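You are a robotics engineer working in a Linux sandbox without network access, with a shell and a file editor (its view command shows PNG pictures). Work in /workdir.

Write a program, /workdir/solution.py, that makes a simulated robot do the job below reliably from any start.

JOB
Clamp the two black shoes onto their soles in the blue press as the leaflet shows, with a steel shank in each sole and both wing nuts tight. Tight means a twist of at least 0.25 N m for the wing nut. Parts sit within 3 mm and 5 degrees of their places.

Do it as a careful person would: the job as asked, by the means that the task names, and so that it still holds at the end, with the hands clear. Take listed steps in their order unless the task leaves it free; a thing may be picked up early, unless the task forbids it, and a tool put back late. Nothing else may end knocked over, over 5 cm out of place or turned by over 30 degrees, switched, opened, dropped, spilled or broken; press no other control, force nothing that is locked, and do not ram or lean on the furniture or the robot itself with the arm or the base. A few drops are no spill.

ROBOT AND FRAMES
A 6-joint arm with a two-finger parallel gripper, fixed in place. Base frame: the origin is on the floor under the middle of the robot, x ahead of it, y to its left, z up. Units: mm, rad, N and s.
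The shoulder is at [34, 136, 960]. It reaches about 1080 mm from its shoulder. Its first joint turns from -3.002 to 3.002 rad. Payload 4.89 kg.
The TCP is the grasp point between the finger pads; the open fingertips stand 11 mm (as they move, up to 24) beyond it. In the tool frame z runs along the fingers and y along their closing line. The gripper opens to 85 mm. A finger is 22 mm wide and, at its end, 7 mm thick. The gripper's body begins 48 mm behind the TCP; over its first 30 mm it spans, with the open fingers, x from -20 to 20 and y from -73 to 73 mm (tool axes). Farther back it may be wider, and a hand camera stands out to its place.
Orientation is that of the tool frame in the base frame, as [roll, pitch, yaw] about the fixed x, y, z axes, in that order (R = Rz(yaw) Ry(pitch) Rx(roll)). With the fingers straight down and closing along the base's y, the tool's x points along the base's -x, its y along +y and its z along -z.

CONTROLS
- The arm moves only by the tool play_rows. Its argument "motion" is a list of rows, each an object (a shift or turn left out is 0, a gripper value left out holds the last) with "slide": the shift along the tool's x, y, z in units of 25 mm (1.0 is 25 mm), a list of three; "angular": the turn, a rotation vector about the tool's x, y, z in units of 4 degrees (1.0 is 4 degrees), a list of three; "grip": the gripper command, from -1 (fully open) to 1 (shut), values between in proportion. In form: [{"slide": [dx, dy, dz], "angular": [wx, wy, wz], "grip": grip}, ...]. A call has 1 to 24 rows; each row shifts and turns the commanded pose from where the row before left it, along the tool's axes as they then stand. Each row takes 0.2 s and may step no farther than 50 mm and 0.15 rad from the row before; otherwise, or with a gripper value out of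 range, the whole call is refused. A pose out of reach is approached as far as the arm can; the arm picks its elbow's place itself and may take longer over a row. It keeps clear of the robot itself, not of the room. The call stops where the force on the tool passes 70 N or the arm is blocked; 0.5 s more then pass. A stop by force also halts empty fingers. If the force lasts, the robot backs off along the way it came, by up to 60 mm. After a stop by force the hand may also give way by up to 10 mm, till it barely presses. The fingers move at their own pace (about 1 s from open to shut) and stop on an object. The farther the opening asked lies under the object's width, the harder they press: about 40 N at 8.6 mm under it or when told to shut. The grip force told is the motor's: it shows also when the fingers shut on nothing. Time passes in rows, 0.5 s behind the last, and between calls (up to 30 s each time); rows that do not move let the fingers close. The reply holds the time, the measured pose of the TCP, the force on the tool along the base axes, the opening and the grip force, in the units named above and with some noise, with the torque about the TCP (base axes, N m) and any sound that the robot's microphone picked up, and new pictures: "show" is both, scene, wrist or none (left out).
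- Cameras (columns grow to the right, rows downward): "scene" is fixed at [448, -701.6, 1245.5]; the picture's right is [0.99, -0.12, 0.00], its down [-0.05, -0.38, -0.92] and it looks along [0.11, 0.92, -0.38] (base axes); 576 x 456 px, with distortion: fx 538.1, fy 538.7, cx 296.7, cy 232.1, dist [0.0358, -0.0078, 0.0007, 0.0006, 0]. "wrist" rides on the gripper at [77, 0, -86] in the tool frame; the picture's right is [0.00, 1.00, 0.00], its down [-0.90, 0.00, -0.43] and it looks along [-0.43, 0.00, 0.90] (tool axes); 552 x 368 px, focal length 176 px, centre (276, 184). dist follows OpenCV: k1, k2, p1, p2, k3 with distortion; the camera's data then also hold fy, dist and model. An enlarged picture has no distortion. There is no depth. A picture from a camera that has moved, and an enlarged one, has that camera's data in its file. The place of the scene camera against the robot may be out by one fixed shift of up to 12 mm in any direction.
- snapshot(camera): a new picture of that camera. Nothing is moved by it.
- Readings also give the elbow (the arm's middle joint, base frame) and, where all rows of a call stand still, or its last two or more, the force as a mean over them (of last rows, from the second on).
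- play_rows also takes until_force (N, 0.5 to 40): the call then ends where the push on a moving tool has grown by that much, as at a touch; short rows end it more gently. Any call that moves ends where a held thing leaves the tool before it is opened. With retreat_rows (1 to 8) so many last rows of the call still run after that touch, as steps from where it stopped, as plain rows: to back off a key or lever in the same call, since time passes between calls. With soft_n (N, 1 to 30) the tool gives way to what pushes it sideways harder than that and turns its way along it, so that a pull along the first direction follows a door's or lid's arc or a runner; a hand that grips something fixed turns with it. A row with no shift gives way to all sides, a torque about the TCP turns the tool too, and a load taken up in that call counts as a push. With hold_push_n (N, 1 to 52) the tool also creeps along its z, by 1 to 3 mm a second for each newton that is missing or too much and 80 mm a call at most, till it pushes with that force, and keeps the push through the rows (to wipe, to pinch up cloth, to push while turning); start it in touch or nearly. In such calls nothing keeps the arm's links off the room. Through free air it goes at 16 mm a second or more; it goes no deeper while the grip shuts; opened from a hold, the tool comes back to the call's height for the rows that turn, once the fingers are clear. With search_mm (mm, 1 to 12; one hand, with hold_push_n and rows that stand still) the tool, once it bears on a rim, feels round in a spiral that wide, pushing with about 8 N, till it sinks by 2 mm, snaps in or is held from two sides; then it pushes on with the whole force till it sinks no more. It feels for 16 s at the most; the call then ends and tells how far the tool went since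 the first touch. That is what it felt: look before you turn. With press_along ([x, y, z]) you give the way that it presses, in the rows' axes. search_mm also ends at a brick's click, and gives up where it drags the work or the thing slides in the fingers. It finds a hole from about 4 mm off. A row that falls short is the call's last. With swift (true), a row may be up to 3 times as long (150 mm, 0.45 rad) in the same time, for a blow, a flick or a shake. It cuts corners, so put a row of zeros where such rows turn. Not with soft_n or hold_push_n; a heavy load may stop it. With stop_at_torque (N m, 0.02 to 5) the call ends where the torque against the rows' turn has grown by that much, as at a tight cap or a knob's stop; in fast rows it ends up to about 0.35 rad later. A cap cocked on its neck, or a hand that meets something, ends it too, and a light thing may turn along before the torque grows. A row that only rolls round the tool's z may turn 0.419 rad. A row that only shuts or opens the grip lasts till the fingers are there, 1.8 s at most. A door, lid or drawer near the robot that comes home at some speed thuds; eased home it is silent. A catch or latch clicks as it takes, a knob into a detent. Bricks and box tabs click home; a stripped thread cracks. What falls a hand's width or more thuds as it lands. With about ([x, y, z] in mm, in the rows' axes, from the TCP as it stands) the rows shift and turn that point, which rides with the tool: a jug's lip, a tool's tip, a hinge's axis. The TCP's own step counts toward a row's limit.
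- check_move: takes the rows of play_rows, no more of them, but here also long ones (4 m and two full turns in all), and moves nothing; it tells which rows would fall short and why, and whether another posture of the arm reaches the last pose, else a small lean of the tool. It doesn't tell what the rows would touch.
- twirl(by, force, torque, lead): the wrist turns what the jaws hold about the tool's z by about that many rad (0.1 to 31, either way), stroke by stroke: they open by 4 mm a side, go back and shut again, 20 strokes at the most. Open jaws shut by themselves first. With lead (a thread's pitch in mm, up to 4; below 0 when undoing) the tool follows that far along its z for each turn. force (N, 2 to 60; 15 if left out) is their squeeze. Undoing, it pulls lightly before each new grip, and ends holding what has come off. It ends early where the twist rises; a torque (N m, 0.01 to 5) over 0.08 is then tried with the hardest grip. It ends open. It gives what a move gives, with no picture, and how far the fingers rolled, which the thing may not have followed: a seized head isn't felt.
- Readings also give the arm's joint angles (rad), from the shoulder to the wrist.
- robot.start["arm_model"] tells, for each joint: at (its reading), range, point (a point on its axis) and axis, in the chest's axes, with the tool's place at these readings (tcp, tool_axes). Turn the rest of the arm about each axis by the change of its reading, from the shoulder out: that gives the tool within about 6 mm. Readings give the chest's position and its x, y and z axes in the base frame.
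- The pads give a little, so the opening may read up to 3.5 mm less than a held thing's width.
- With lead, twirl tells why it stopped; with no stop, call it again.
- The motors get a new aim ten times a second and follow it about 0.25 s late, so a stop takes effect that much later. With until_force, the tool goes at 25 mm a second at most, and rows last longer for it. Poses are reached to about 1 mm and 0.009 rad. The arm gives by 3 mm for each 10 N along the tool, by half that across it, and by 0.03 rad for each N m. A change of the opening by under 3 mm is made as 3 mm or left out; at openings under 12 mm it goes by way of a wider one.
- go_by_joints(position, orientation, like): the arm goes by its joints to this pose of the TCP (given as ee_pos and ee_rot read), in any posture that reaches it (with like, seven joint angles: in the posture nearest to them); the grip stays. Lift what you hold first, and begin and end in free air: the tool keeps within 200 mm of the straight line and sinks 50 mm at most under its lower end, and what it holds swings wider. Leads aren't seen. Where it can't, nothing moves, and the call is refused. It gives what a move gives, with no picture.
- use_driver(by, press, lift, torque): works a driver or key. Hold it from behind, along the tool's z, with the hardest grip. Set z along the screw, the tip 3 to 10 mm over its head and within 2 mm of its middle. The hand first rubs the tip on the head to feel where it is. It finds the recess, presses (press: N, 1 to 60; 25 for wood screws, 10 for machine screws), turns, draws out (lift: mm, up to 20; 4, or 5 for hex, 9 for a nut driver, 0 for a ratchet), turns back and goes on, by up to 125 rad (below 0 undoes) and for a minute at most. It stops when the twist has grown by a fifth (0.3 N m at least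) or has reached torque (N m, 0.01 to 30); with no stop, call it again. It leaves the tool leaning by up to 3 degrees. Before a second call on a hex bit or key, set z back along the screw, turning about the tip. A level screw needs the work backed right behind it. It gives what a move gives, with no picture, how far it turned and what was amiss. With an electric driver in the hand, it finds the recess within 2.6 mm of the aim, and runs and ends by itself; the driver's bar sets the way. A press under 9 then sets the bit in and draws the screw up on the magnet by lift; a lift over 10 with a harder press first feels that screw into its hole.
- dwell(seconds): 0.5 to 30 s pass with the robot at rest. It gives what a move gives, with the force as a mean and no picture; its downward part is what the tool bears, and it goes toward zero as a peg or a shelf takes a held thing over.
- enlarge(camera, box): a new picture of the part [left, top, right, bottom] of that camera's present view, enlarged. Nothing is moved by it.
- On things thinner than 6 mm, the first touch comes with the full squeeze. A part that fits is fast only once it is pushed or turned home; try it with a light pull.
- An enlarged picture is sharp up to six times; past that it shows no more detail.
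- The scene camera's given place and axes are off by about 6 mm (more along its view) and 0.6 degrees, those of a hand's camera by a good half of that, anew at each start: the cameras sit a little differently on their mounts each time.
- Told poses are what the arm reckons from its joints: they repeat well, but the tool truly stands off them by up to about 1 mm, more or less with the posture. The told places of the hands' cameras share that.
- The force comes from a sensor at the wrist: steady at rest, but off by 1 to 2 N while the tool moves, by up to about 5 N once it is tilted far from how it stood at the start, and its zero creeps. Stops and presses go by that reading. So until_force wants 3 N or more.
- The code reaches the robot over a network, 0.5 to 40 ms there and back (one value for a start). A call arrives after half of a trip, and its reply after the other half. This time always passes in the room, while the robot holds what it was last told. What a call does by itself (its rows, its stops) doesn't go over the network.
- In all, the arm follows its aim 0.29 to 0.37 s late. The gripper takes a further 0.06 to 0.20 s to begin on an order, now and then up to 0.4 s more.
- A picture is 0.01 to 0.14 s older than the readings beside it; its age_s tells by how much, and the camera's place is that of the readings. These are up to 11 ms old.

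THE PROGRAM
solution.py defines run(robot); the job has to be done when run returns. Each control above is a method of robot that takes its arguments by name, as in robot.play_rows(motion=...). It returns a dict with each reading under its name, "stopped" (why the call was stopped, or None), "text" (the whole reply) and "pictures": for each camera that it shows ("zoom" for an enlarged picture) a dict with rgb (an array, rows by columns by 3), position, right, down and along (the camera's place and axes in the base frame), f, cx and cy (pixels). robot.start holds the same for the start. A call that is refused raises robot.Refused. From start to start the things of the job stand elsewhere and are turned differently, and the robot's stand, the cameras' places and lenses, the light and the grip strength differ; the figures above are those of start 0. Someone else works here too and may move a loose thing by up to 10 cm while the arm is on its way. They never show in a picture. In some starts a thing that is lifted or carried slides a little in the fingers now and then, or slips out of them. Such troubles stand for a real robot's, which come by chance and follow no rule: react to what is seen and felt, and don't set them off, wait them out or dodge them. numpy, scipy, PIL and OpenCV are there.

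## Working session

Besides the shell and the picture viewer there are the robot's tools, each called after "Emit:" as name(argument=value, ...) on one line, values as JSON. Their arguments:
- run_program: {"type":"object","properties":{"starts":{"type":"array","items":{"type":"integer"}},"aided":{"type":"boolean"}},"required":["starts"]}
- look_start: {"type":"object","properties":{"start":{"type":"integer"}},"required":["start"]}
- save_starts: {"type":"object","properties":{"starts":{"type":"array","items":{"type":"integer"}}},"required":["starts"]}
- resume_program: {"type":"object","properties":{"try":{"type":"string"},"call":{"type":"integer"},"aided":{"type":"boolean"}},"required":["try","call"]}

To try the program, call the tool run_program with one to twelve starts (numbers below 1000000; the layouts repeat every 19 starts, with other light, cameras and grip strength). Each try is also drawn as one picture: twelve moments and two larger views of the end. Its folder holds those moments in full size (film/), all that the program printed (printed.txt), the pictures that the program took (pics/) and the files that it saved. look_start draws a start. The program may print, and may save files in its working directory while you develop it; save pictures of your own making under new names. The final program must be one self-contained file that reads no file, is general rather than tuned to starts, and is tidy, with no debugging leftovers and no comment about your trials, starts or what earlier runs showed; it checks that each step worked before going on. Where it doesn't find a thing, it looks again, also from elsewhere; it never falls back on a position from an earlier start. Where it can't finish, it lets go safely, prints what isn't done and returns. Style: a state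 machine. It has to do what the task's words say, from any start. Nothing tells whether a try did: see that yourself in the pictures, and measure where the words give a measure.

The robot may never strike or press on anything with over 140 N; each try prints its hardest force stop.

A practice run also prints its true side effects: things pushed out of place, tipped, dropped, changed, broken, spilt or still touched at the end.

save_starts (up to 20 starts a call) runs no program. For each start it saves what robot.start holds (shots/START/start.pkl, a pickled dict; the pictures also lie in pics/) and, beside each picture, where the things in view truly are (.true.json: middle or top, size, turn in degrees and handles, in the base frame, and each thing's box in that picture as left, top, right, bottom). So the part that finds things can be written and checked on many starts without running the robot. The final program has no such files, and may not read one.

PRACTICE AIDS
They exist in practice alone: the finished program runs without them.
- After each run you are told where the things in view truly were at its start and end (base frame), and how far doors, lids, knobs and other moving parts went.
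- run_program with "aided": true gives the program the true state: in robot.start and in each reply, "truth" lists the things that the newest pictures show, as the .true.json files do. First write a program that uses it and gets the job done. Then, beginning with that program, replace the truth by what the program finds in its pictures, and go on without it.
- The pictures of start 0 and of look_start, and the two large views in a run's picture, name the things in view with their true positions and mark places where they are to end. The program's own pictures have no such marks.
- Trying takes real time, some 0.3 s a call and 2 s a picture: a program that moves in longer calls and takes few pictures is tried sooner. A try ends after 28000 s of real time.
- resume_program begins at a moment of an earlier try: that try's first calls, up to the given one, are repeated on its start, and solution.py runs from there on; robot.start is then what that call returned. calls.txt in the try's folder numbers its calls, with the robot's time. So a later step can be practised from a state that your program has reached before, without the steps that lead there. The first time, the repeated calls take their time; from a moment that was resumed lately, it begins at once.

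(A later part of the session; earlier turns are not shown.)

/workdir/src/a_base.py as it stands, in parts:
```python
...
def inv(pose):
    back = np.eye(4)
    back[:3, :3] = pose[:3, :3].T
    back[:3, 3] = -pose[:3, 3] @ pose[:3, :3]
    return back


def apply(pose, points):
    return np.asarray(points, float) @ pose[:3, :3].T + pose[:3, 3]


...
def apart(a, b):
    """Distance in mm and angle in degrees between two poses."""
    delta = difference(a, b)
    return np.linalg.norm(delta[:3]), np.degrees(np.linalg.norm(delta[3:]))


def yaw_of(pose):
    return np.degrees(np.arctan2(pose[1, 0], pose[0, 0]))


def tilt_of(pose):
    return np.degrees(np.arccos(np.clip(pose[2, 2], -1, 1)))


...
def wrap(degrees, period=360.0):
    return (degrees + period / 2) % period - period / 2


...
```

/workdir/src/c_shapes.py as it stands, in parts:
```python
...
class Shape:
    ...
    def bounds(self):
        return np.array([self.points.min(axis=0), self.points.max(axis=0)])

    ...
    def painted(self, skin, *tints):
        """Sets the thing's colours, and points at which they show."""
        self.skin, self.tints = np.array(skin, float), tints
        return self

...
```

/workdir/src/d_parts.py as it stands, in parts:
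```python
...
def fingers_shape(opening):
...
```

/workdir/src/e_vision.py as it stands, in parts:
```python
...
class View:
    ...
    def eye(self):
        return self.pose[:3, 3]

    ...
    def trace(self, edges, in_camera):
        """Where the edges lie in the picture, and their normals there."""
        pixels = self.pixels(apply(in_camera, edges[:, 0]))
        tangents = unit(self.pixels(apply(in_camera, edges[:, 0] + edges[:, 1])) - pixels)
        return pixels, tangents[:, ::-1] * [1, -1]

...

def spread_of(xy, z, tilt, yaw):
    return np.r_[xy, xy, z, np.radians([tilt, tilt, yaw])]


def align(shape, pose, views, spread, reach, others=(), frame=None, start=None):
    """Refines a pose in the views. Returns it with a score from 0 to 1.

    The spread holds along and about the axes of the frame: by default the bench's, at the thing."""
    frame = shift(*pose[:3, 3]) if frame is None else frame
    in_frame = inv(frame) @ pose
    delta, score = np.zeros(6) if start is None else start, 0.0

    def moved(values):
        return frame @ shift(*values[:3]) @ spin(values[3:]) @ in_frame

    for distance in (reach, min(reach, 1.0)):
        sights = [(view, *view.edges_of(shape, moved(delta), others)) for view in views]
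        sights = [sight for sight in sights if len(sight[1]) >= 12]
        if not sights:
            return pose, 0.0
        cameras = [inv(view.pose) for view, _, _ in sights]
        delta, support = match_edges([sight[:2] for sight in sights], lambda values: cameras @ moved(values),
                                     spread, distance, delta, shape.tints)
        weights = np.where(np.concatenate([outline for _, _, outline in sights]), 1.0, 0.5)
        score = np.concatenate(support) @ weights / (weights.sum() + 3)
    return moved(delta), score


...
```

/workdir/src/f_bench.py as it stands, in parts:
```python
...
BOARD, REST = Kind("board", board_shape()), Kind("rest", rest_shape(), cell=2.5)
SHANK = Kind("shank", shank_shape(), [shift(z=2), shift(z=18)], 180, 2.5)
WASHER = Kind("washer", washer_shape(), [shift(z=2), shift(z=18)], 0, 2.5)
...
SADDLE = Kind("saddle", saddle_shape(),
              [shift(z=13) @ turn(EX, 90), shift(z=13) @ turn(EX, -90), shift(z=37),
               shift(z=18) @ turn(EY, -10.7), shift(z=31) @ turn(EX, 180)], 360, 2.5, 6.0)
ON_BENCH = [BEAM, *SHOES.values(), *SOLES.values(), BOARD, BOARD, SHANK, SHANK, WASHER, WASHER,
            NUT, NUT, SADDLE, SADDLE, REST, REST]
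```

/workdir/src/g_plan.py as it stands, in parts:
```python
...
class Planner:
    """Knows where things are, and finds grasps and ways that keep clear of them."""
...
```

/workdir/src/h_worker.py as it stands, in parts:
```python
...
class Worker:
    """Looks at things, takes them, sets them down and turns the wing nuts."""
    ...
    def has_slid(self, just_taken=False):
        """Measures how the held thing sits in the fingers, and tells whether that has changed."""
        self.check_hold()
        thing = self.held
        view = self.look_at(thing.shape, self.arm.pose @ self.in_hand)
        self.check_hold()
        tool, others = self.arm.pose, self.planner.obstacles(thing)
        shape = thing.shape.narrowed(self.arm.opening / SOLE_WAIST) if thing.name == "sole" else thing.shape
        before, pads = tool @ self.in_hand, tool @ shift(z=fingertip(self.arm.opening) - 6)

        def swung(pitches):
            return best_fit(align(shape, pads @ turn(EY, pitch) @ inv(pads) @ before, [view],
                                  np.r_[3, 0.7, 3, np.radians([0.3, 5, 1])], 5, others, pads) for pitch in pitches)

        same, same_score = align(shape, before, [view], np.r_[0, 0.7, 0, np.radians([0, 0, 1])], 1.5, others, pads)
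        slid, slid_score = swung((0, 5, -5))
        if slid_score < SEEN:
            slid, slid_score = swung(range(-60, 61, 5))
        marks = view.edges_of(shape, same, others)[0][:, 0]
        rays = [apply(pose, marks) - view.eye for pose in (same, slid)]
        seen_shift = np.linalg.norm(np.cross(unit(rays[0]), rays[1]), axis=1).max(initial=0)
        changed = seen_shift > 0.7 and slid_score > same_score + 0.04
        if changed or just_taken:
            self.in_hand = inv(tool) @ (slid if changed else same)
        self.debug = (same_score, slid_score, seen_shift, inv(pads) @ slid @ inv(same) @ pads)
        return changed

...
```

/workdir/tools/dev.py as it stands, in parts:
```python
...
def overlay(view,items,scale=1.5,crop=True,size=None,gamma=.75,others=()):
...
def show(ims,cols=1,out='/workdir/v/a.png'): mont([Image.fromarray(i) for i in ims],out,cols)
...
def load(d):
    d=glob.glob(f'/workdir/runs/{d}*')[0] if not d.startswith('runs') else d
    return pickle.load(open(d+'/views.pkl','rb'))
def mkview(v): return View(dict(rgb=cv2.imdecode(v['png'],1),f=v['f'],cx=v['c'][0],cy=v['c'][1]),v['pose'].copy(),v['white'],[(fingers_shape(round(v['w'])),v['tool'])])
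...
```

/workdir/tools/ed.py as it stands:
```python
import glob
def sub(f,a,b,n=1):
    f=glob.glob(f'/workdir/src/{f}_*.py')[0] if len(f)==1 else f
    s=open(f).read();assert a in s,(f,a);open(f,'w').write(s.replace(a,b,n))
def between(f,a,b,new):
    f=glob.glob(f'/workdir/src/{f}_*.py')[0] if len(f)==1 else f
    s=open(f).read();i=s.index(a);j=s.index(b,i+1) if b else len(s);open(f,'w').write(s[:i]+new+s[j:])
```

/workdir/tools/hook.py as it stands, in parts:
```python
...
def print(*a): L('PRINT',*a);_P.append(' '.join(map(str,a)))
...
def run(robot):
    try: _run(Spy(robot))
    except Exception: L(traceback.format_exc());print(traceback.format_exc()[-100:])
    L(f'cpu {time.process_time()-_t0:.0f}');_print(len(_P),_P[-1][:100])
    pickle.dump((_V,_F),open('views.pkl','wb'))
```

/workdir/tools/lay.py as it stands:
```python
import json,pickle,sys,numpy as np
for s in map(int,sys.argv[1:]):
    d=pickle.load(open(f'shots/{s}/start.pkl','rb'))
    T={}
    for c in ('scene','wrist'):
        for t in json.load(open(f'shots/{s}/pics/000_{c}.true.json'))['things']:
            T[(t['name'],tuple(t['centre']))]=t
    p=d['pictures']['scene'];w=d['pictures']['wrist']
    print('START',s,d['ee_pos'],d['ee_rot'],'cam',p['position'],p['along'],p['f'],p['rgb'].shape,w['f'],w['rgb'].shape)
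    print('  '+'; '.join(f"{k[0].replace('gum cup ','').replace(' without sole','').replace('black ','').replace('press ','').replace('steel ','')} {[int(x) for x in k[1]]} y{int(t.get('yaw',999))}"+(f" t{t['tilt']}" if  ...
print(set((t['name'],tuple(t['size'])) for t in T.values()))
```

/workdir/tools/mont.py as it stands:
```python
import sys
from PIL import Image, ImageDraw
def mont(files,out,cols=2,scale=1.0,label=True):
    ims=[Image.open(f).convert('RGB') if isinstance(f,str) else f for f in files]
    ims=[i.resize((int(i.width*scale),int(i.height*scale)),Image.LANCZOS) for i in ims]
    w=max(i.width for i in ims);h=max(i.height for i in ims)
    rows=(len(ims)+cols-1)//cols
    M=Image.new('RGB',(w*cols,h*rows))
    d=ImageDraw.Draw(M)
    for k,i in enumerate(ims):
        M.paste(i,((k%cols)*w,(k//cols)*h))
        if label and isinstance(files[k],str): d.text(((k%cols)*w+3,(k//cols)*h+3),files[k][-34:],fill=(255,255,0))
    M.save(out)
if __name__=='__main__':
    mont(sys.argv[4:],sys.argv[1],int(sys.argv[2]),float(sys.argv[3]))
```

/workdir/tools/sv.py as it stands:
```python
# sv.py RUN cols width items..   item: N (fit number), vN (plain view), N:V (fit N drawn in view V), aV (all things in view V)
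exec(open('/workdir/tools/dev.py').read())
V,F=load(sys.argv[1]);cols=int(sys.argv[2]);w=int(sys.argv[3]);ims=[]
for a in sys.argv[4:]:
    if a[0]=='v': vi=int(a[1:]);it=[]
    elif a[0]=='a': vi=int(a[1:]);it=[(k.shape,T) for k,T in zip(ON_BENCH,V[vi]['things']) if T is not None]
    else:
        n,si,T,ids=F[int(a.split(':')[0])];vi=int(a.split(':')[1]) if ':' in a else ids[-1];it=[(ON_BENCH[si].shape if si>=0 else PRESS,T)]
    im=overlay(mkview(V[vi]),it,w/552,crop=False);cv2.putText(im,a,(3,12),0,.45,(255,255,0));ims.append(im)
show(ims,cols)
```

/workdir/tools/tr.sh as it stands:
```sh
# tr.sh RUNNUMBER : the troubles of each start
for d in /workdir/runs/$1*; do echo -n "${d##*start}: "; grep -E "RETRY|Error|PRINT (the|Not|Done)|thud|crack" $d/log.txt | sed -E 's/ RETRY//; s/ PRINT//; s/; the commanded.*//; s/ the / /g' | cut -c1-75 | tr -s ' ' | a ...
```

```bash
cd /workdir
cat > tools/ih.py <<'E'
# ih.py RUNGLOB.. : replays the in-hand checks offline
exec(open('/workdir/tools/dev.py').read())
from multiprocessing import Pool
KEY={'sole':'gum','shoe':'black','saddle':'press saddle'}
def terr(k,T,v):
    F=v['frame'];c=apply(T,k.shape.bounds.mean(0))
    tr=[np.r_[c-apply(inv(F),t['centre']),wrap(yaw_of(F@T)-t['yaw'],k.period or 1e-3),tilt_of(T)-t['tilt']] for t in v['truth'] if KEY.get(k.name,k.name) in t['name'] and 'tilt' in t]
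    return min(tr,key=lambda e:np.linalg.norm(e[:3])) if tr else np.full(5,np.nan)
def one(d):
    cv2.setNumThreads(1)
    V,F=load(d);out=[];last=None
    w=Worker.__new__(Worker)
    class A: pass
    w.arm=A();w.planner=Planner(w.arm);w.things=w.planner.things
    for fi,(n,si,T,ids) in enumerate(F):
        if si<0 or len(ids)!=1: continue
        v=V[ids[0]]
        if v['in_hand'] is None or v['w']>57 or apart(v['tool']@v['in_hand'],T)[0]>60 or f'#{fi} SLID' not in LOG[d] and f'#{fi} held' not in LOG[d]: continue
        fresh=last!=ids[0]-1;last=ids[0]
        for t,p in zip(w.things,v['things']): t.pose=p
        if fresh:
            w.in_hand=v['in_hand'];w.held=min((t for t in w.things if t.kind is ON_BENCH[si] and t.pose is not None),key=lambda t:apart(t.pose,v['tool']@v['in_hand'])[0]);first=v['in_hand']
        w.arm.pose,w.arm.opening=v['tool'],v['w'];view=mkview(v);view.blockers=w.blockers() if hasattr(w,'blockers') else [(fingers_shape(round(max(0,v['w']-3))),v['tool'])]
        w.look_at=lambda *a,**k:view
        r=w.has_slid(fresh);k=w.held.kind
        out.append((d,ids[0],k.name,r,terr(k,v['tool']@w.in_hand,v),terr(k,v['tool']@first,v),w.debug[:3]))
    return out
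D=sorted(d[len('/workdir/'):] for a in sys.argv[1:] for d in glob.glob(f'/workdir/runs/{a}*'));LOG={d:open(d+'/log.txt').read() for d in D}
R=sum(Pool(2).map(one,D),[])
np.set_printoptions(precision=1)
size=lambda e:np.linalg.norm(e*[1,1,.6,1,1])
for d,vi,n,r,e,e0,dbg in R:
    if size(e)>3.6 and not size(e0)>50: print(d[5:],f'v{vi}',n,'SLID' if r else '',e,'unchanged',e0,np.round(dbg,2).tolist())
for n in sorted({r[2] for r in R}):
    S=[r for r in R if r[2]==n and size(r[5])<50];print(n,len(S),'slid',sum(r[3] for r in S),'mean %.2f'%np.mean([size(r[4]) for r in S]),'unchanged %.2f'%np.mean([size(r[5]) for r in S]),end='; ')
E
export OMP_NUM_THREADS=1 OPENBLAS_NUM_THREADS=1; time python3 tools/ih.py 025 | cut -c1-150; python3 tools/sv.py 025_start97 3 400 104 105 106
```

```text
025_start103 v69 saddle SLID [-2.4 -2.9 -2.4  1.5 -0. ] unchanged [-1.6 -0.5 -0.4 -0.2 -0.1] [0.64, 0.73, 2.72]
025_start103 v70 saddle  [-2.2 -2.1 -2.2  2.  -0.2] unchanged [-1.3  0.2 -0.2  0.3 -0.3] [0.73, 0.73, 0.36]
025_start104 v35 shank SLID [  2.5   0.3 -25.   -0.4  34.6] unchanged [-0.5  0.3 -0.4 -0.   0.1] [0.42, 0.58, 39.13]
025_start104 v41 shank  [-0.   0.2 -0.9  0.1  4. ] unchanged [ 0.1  0.2 -0.9 -0.4  4. ] [0.74, 0.73, 0.41]
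025_start104 v42 shank SLID [  0.2   0.2 -24.9   0.5  20.7] unchanged [-0.3 -0.4 -0.7  0.3 -3.9] [0.43, 0.7, 32.49]
025_start104 v49 shank SLID [  0.4   0.5 -19.5  -0.   32.9] unchanged [-0.1  0.7 -0.4 -0.3  0.1] [0.4, 0.69, 34.98]
025_start104 v56 shank SLID [ -5.3  -3.1 -16.9   4.7  36.6] unchanged [-0.5 -0.1 -0.   0.4 -0.5] [0.38, 0.61, 39.58]
025_start104 v66 shank SLID [  4.3  -0.2 -24.5  -0.4  32.4] unchanged [-0.7 -0.2 -0.4 -0.3  0.1] [0.4, 0.59, 35.69]
025_start104 v73 shank SLID [ -2.    0.2 -23.9   0.8  38.1] unchanged [-0.3  0.2  0.1  0.2 -1.8] [0.45, 0.67, 44.38]
025_start95 v92 saddle  [ 0.   1.7 -1.2 -0.2  4.4] unchanged [ 0.2  0.9 -1.2 -0.2  4.4] [0.8, 0.81, 0.33]
025_start96 v58 shoe SLID [ 1.9 -0.7 -5.6 -0.7  3.1] unchanged [ 0.3 -0.5  0.  -0.3 -0.7] [0.48, 0.53, 3.49]
025_start97 v86 saddle SLID [-5.  -0.2 -1.   3.8 -0.1] unchanged [ 0.   0.6 -0.4 -0.1 -0.2] [0.63, 0.68, 6.11]
025_start97 v87 saddle  [-4.7  1.  -0.5  4.1  0. ] unchanged [ 0.4  1.4 -0.2  0.2 -0.1] [0.67, 0.68, 1.92]
025_start99 v32 shank SLID [ -3.3   4.3 -13.3   0.2  21.1] unchanged [-0.4  0.3 -0.1 -0.   0.6] [0.45, 0.6, 24.42]
beam 9 slid 0 mean 1.11 unchanged 1.13; saddle 65 slid 12 mean 1.70 unchanged 1.24; shank 62 slid 10 mean 4.79 unchanged 1.14; shoe 53 slid 4 mean 1.1
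real	0m29.335s
user	0m49.537s
sys	0m1.172s
```

View /workdir/v/a.png

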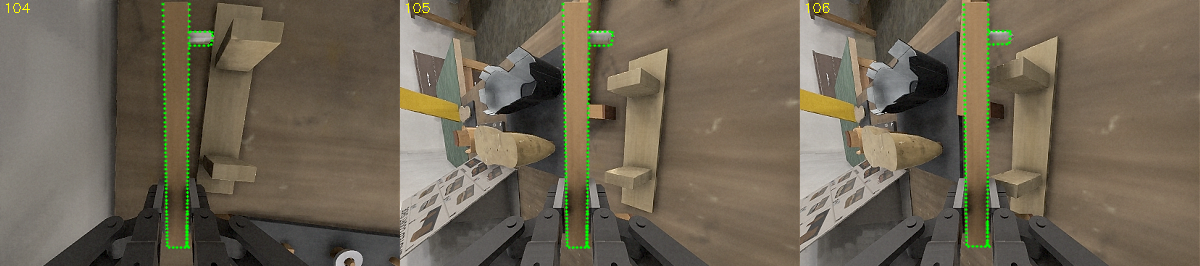

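```bash
cd /workdir; export OMP_NUM_THREADS=1 OPENBLAS_NUM_THREADS=1; cat tools/es.sh; python3 - <<'E'
import sys;sys.path.insert(0,'tools')
from ed import *
sub('e','''        weights = np.where(np.concatenate([outline for _, _, outline in sights]), 1.0, 0.5)
''','''        weights = np.concatenate([rarity(view.trace(edges, camera @ moved(delta))[1]) * np.where(outline, 1.0, 0.5)
                                  for camera, (view, edges, outline) in zip(cameras, sights)])
''')
sub('e','''def spread_of(''','''def rarity(normals):
    """Weights under which a long thing's few end points count about as much as its sides."""
    leverage = np.sum(normals @ np.linalg.inv(normals.T @ normals + 4 * np.eye(2)) * normals, axis=1) ** 0.8
    return leverage / leverage.mean()


def spread_of(''')
sub('h','''        before, pads = tool''','''        shape = copy.copy(shape).painted(shape.skin)
        before, pads = tool''')
sub('h',"same_score + 0.04","same_score + 0.08 + 0.004 * seen_shift")
sub('tools/ih.py',"if size(e)>3.6 and","if (size(e)>3.6 or r) and")
sub('tools/ih.py',"end='; ')","end=';\\n')")
E
python3 tools/ih.py 025 | cut -c1-150
```

```text
export OMP_NUM_THREADS=1 OPENBLAS_NUM_THREADS=1; python3 tools/evalsurvey.py 0 1 2 3 4 5 6 7 8 > /tmp/o1 2>&1 & python3 tools/evalsurvey.py 9 10 11 12 13 14 15 16 17 18 >/tmp/o2 2>&1; wait; cat /tmp/o1 /tmp/o2 | sed 's/  */ /g'
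025_start101 v10 sole SLID [0.3 0.2 0.7 0.3 0.6] unchanged [-1.1 -0.4  0.9 -0.   0.1] [0.71, 0.82, 1.32]
025_start101 v19 sole SLID [-0.2 -0.2  0.4 -0.1  0.1] unchanged [-1.2  0.2  0.3  0.9  0.2] [0.7, 0.8, 1.03]
025_start102 v10 sole SLID [-0.7  0.9 -0.1  0.3  0.6] unchanged [-1.5  0.3 -0.1 -0.   0.1] [0.72, 0.82, 0.88]
025_start102 v53 shoe SLID [-0.6  1.8  0.3  1.   0.2] unchanged [-1.  -0.8 -0.5 -0.1 -0.1] [0.57, 0.66, 3.65]
025_start103 v19 sole SLID [-0.9  0.4 -0.3  0.7  0.2] unchanged [-2.  -0.6 -0.2 -0.1  0.4] [0.68, 0.78, 1.12]
025_start103 v27 sole SLID [-1.2 -1.2  0.3 -1.2  0.7] unchanged [-0.8 -0.7  1.6 -0.6 -1.8] [0.45, 0.77, 7.05]
025_start103 v43 shank SLID [-0.  -0.9 -2.  -0.1 -0.4] unchanged [-1.1 -0.9 -0.1 -0.2 -2.8] [0.52, 0.92, 2.36]
025_start103 v69 saddle SLID [-2.4 -2.9 -2.4  1.5  0. ] unchanged [-1.6 -0.5 -0.4 -0.2 -0.1] [0.64, 0.8, 2.72]
025_start103 v70 saddle  [-2.2 -2.1 -2.2  2.  -0.2] unchanged [-1.3  0.2 -0.2  0.3 -0.3] [0.77, 0.79, 1.12]
025_start103 v94 saddle SLID [-4.4 -1.7 -1.3 -0.2  1.3] unchanged [-0.4 -1.5 -1.  -0.3  0. ] [0.67, 0.82, 5.08]
025_start103 v95 saddle SLID [-0.2 -1.2 -1.  -0.   1. ] unchanged [-0.  -1.2  3.2 -0.2  0.3] [0.4, 0.82, 5.38]
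025_start103 v126 wing nut SLID [-0.9 -0.6 -1.  -0.3 -0.1] unchanged [-1.  -0.7  0.4  0.1 -2. ] [0.39, 0.8, 2.46]
025_start104 v11 sole SLID [-1.7  0.3  0.5  1.2  0.3] unchanged [-1.6 -0.4  0.2  0.5  0.4] [0.73, 0.82, 0.87]
025_start104 v41 shank  [-0.   0.2 -0.9  0.1  4. ] unchanged [ 0.1  0.2 -0.9 -0.4  4. ] [0.7, 0.72, 0.43]
025_start104 v42 shank  [-0.3 -0.5 -0.7  0.8 -3.8] unchanged [-0.3 -0.4 -0.7  0.3 -3.9] [0.75, 0.86, 0.45]
025_start104 v55 shank SLID [-0.3  1.1 -1.  -0.2  2.5] unchanged [-0.1  0.8 -0.7  0.1  2.1] [0.67, 0.76, 0.92]
025_start95 v10 sole SLID [-0.9  0.   0.2  0.4  0.4] unchanged [-1.6 -0.5  0.3 -0.   0.1] [0.72, 0.82, 0.78]
025_start95 v27 sole SLID [-1.5 -0.3  0.2 -0.3  0.2] unchanged [-1.9  0.3 -0.2  0.3  0.4] [0.69, 0.78, 0.93]
025_start95 v92 saddle  [ 0.   1.7 -1.2 -0.2  4.4] unchanged [ 0.2  0.9 -1.2 -0.2  4.4] [0.8, 0.82, 2.34]
025_start95 v93 saddle SLID [ 0.1 -1.1 -1.2 -0.  -2.8] unchanged [-1.1 -0.7 -1.5 -0.  -4.9] [0.59, 0.83, 2.55]
025_start96 v11 wing nut SLID [ 0.3 -0.4 -1.3  0.   0.4] unchanged [-0.5 -0.5 -0.2  0.5  3.1] [0.69, 0.77, 1.08]
025_start96 v28 sole SLID [-1.  -0.5  0.5 -0.9  0.2] unchanged [-1.8 -0.1  0.1 -0.5  0.2] [0.75, 0.84, 1.21]
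025_start96 v60 shoe SLID [ 1.  -1.9 -2.2 -1.3 -0.9] unchanged [ 0.2 -0.5 -0.1 -0.   0.5] [0.58, 0.67, 1.51]
025_start97 v18 sole SLID [-0.7  0.6 -0.6  0.4  0.5] unchanged [-1.5 -0.1 -0.5 -0.1  0.2] [0.74, 0.83, 0.83]
025_start97 v27 sole SLID [-0.7 -0.4  0.2 -0.3  0.4] unchanged [-1.6  0.2 -0.1  0.1  0.3] [0.73, 0.81, 1.1]
025_start97 v84 saddle SLID [ 0.8  0.3 -0.2  0.4 -0.2] unchanged [-1.   0.1  0.1  0.2  0. ] [0.73, 0.82, 2.11]
025_start97 v97 saddle SLID [ 0.3  0.4 -1.  -0.1 -0.1] unchanged [ 0.2  0.3 -0.5  0.  -0.2] [0.71, 0.81, 0.84]
025_start98 v18 sole SLID [-1.   0.1 -0.3  0.6  0.2] unchanged [-2.8 -0.2  0.2 -0.2  0. ] [0.67, 0.77, 1.43]
025_start99 v11 sole SLID [ 0.4  1.2  0.6  0.7 -0. ] unchanged [  1.6   0.7  16.   -0.2 -12.8] [0.31, 0.8, 31.91]
beam 9 slid 0 mean 1.11 unchanged 1.13;
saddle 65 slid 6 mean 1.43 unchanged 1.24;
shank 62 slid 2 mean 1.13 unchanged 1.14;
shoe 53 slid 2 mean 0.93 unchanged 0.83;
sole 55 slid 13 mean 1.55 unchanged 2.33;
washer 18 slid 0 mean 1.39 unchanged 1.39;
wing nut 36 slid 2 mean 1.26 unchanged 1.49;
```

```bash
cd /workdir; grep -E "v \[(69|93|94|95)\]" runs/025_start103/log.txt | cut -c1-170; python3 tools/sv.py 025_start103 2 600 v69 v94
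```

```text
299   #87 SLID 0.73 2.7 [0.6 -0.2 2.7 -0.1 -1.9 -0.2] saddle v [69] 32.4 -443.2 80.2 45.0 -1.5 1.6 s=0.64 | err [-2.4 -2.9 -2.4] 1.5 tilt 45
412   #118 settle saddle v [93] 32.3 447.8 36.8 0.0 -0.0 179.8 s=0.71 | err [-0.2 -1.4 -0.8] -0.3 tilt 0
416   #119 held 0.66 1.1 [-0.7 0.0 0.1 -0.1 1.2 0.0] saddle v [94] 32.1 447.5 66.6 0.0 -0.0 179.9 s=0.65 | err [-0.4 -1.6 -1. ] -0.3 tilt 0
420   #120 SLID 0.71 4.1 [-0.5 -0.3 4.0 0.2 0.8 0.2] saddle v [95] -1.8 -51.4 131.5 0.1 -1.0 0.1 s=0.50 | err [-0.2 -1.3 -1.1] -0.0 tilt 0
```

View /workdir/v/a.png

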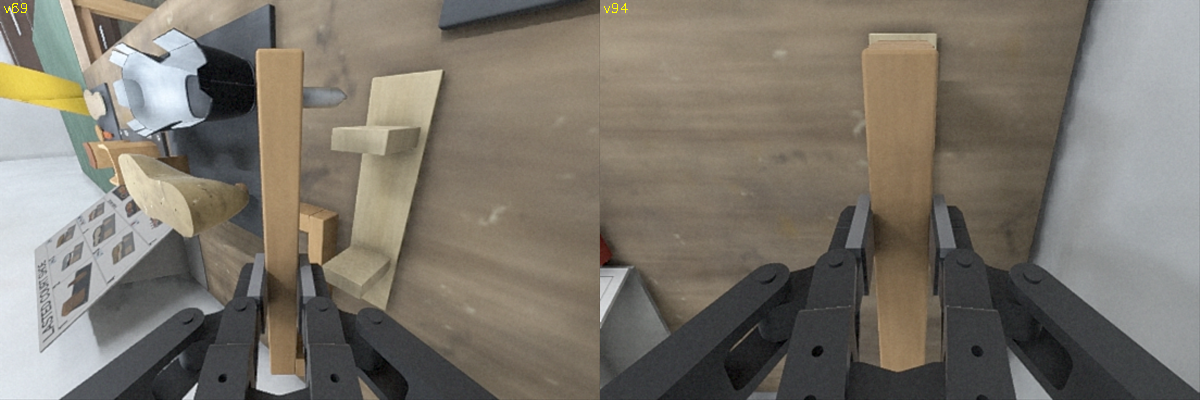

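```bash
cd /workdir; export OMP_NUM_THREADS=1 OPENBLAS_NUM_THREADS=1; python3 - <<'E'
import sys;sys.path.insert(0,'tools')
from ed import *
sub('h','''        shape = copy.copy(shape).painted(shape.skin)
''','''        if thing.kind in STEEL:
            shape = copy.copy(shape).painted(shape.skin)
''')
sub('f','ON_BENCH = [','STEEL = (SHANK, WASHER)\nON_BENCH = [')
E
cat > /tmp/p.py <<'E'
exec(open('/workdir/tools/dev.py').read())
import json
ims=[]
for n in range(19):
    T=[t for f in sorted(glob.glob(f'/workdir/shots/{n}/pics/*true.json')) for t in json.load(open(f))]
    print(n,end=': ')
    import subprocess
    o=subprocess.run(['python3','tools/lay.py',str(n)],capture_output=True,text=True).stdout
    print(' | '.join(' '.join(l.split()) for l in o.split('\n') if 'saddle' in l)[:230])
E
python3 tools/lay.py 3 | head -30 | cut -c1-100;  python3 - <<'E'
exec(open('/workdir/tools/dev.py').read())
ims=[]
for r in (98,99,101,102):
    V,F=load(f'025_start{r}');v=V[6]
    ims.append(overlay(mkview(v),[(k.shape,T) for k,T in zip(ON_BENCH,V[7]['things']) if T is not None and k in (SADDLE,REST)],.9,crop=False))
show(ims,2)
E
```

```text
START 3 [293.8, 436.5, 1149.8] [3.141, 0.0, -3.142] cam [ 669.9 -675.  1961. ] [-0.1796  0.6109 -0.7
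  leaflet [567, 479, 873] y-45; left shoe [207, 642, 777] y44; left sole [278, 560, 746] y45; left h
{('left gum cup sole', (227.0, 86.0, 12.0)), ('leaflet', (420.0, 193.0, 265.0)), ('left hardware boa
```

View /workdir/v/a.png

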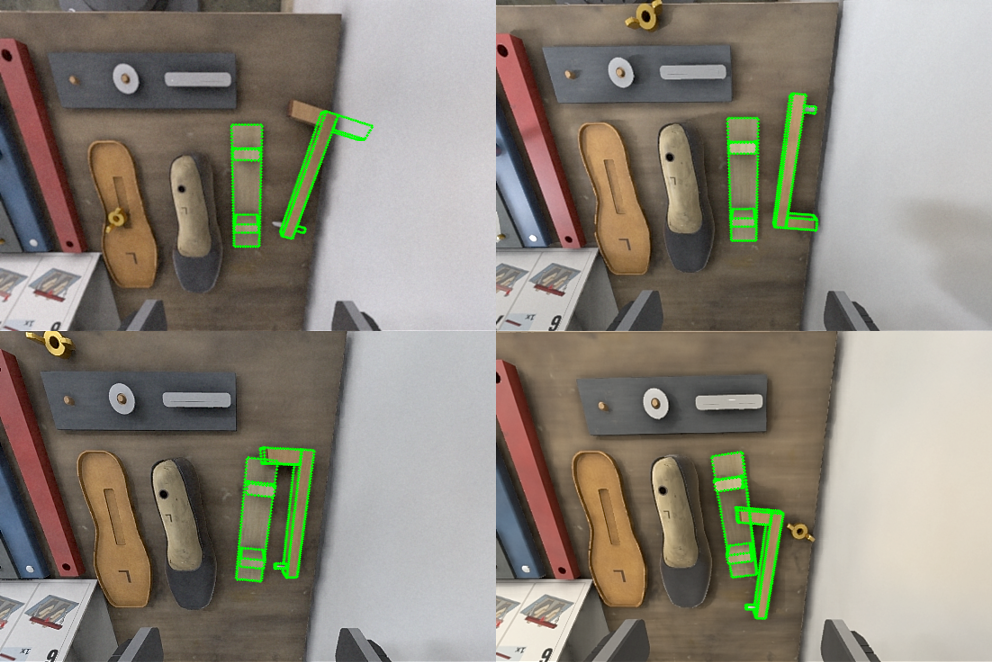

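```bash
cd /workdir; for r in 95 96 103; do grep -E "w (23|24)\.[0-9] ff [1-4]|w 3[56]\.[0-9] " runs/025_start$r/log.txt | awk '{printf "%s w%s ", $1, $0}' | grep -oE "w [0-9.]+ ff [0-9.]+ F \[[^]]*\]" | tr -s ' ' | tr '\n' ';'; echo; done; grep -B3 -A1 "SLID.*saddle" runs/02[01]_start12/log.txt | cut -c24-190 | head -20
```

```text
w 35.5 ff 0.1 F [-0.3 0.4 1.3];w 35.5 ff 0.1 F [0.1 0.8 0.7];w 35.5 ff 0.1 F [-0.1 0.6 1.3];w 23.9 ff 26.9 F [-0.1 0.6 1.3];w 23.9 ff 26.0 F [0.1 0.8 0.4];w 23.9 ff 26.0 F [0.7 0.7 2.6];w 35.9 ff 0.1 F [0.2 0.8 1. ];w 35.9 ff 0.1 F [-0. 0.7 0.5];w 35.9 ff 0.0 F [0.4 0.4 0.8];w 35.9 ff 0.0 F [-0. 0.4 0.7];w 23.9 ff 25.8 F [-0.5 0.9 0.9];w 23.9 ff 26.1 F [0.1 0.1 0.6];w 23.9 ff 25.8 F [0.4 0.7 3. ];w 23.9 ff 25.7 F [0.7 0.1 6.5];w 35.9 ff 0.0 F [-0.5 0.5 1.4];w 24.9 ff 25.7 F [0.2 0.4 0.9];w 24.3 ff 26.0 F [-0.8 1.1 0.8];
w 36.0 ff 0.1 F [ 1.4 -0. 0.5];w 36.0 ff 0.1 F [ 0.8 -0.2 0.7];w 36.0 ff 0.0 F [ 0.2 -0.2 0.8];w 23.9 ff 28.9 F [ 0.6 -0.1 1.4];w 23.9 ff 28.8 F [ 0.3 -0. -1. ];w 23.9 ff 29.1 F [1.6 0.2 3.8];w 36.0 ff 0.0 F [0.8 0.1 1.9];w 36.4 ff 0.1 F [0.5 0.9 0.9];w 36.4 ff 0.0 F [1.7 0.3 1.1];w 36.4 ff 0.0 F [0.2 0.1 1.3];w 23.9 ff 29.0 F [0.3 0.2 1.4];w 23.9 ff 29.3 F [0.8 0.8 0.7];w 23.9 ff 29.3 F [0.3 1. 0.5];w 23.9 ff 29.0 F [0.6 1.1 5.6];w 36.0 ff 0.0 F [0.8 0.4 1.5];w 24.4 ff 28.7 F [-0. 1.3 1.7];w 24.4 ff 28.7 F [-0.1 1.1 1.7];w 24.4 ff 29.1 F [0.4 0.6 1.8];
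w 36.6 ff 0.2 F [-0.2 0.6 -0.6];w 35.9 ff 0.1 F [0.2 0.6 0.2];w 35.9 ff 0.0 F [0.1 0.6 0.2];w 35.9 ff 0.0 F [-0.1 0.6 -0. ];w 24.1 ff 39.4 F [-0. 0.7 0.3];w 24.1 ff 39.7 F [0.1 0.5 0.5];w 24.1 ff 39.6 F [0.1 0.4 2.8];w 35.9 ff 0.0 F [0.1 0.6 1. ];w 36.6 ff 0.1 F [-0.1 0.6 0.5];w 35.9 ff 0.0 F [0.2 0.1 0.1];w 35.9 ff 0.1 F [-0.1 0.8 0.3];w 35.9 ff 0.0 F [0.6 0.4 0.8];w 24.1 ff 39.2 F [0.4 0.4 0.9];w 24.1 ff 40.3 F [-0. 0.4 -0.3];w 24.1 ff 39.8 F [0.4 0.1 2.3];w 35.9 ff 0.1 F [0.4 0.2 0.8];w 24.4 ff 39.9 F [0.2 0.4 0.4];w 24.4 ff 39.9 F [0.4 0.1 0.3];w 24.4 ff 39.7 F [0.1 0. 0.7];
t-1024    play {'until_force': 10} 20.7 -50.4 162.6 -0.4 -1.0 0.2 w 23.9 ff 21.0 F [ 2.5 -0.8  2.5] M [-0.09, -0.18, -0.01] stopped in row 5: dF as much as was asked; 
t-1024 RETRY the arm stopped: stopped in row 5: the force on the tool changed by as much as was asked; the commanded pose now lies on the row's line, as far along as t
t-1024 == RECOVER cpu 102 
t:1029   #199 SLID 0.26 10.4 [1.7 1.4 11.7 -0.0 -6.9 0.5] saddle v [171] 30.0 -484.4 60.2 0.1 -7.1 -174.2 s=0.19 | err [ 46.2   4.  -48.5] 179.8 tilt 51
t-1030    play {'until_force': 10} 5.7 -486.4 100.3 -0.2 6.8 -173.3 w 23.9 ff 21.1 F [0.4 0.8 1.1] M [-0.13, 0.07, 0.01] 
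t:1034   #200 SLID 0.29 4.4 [3.5 0.1 -2.7 0.0 0.5 -0.0] saddle v [172] 34.3 -483.7 50.9 -0.2 0.6 -174.2 s=0.23 | err [ 55.5   5.4 -38.8] 178.8 tilt 44
t-1035    play {'until_force': 10} 2.8 -486.2 96.8 -0.1 6.2 -173.0 w 23.9 ff 20.5 F [-0.   0.4  0.1] M [-0.07, -0.0, 0.02] 

t-1048   #202 held 0.28 3.6 [1.8 -0.2 -4.1 -0.0 -1.8 0.2] saddle v [174] 30.5 -483.9 47.6 0.0 -0.2 -173.9 s=0.24 | err [ 55.2   4.5 -39.1] 179.1 tilt 44
t-1049    play {'until_force': 7} 2.3 -486.1 93.6 0.1 6.1 -173.1 w 23.9 ff 20.6 F [0.7 0.7 0.9] M [-0.14, -0.0, 0.02] stopped in row 4: dF as much as was asked; the co
t-1051    play {'until_force': 10} 2.7 -486.1 96.4 0.0 6.0 -173.1 w 23.9 ff 20.6 F [-0.   0.4  0.3] M [-0.06, -0.0, 0.02] 
t:1058   #203 SLID 0.27 5.1 [2.4 -1.4 -0.3 0.1 3.8 1.5] saddle v [175] 34.7 -482.8 50.0 -0.3 3.9 -175.4 s=0.22 | err [ 59.4   5.6 -36.7] 177.6 tilt 44
t-1059    play {'until_force': 10} 1.9 -487.1 96.0 0.3 2.5 -171.8 w 23.9 ff 20.7 F [0.3 1.1 0.2] M [-0.16, 0.01, 0.02] 

t-1069    play {'until_force': 7} 1.9 -487.3 93.9 0.3 2.2 -171.8 w 23.9 ff 20.6 F [0.6 0.1 0.9] M [-0.01, -0.08, 0.02] stopped in row 4: dF as much as was asked; the c
t-1070 RETRY the saddle does not go home
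t-1070 == RECOVER cpu 103 
t:1074   #205 SLID 0.32 8.4 [2.9 -0.5 1.3 -0.3 -11.0 1.8] saddle v [177] 27.3 -483.9 68.0 0.2 -10.9 -174.7 s=0.20 | err [ 54.2   6.6 -46.8] 177.3 tilt 49
t-1075    play {'until_force': 10} -4.7 -489.1 97.7 0.2 13.0 -171.0 w 23.9 ff 20.5 F [0.8 0.8 0.9] M [-0.11, 0.13, 0.01] 
t:1080   #206 SLID 0.30 6.3 [6.3 1.1 -5.0 0.0 -1.4 -0.5] saddle v [178] 35.5 -483.7 53.1 0.0 -1.3 -174.1 s=0.26 | err [ 65.9   8.9 -30.7] 176.9 tilt 38
```

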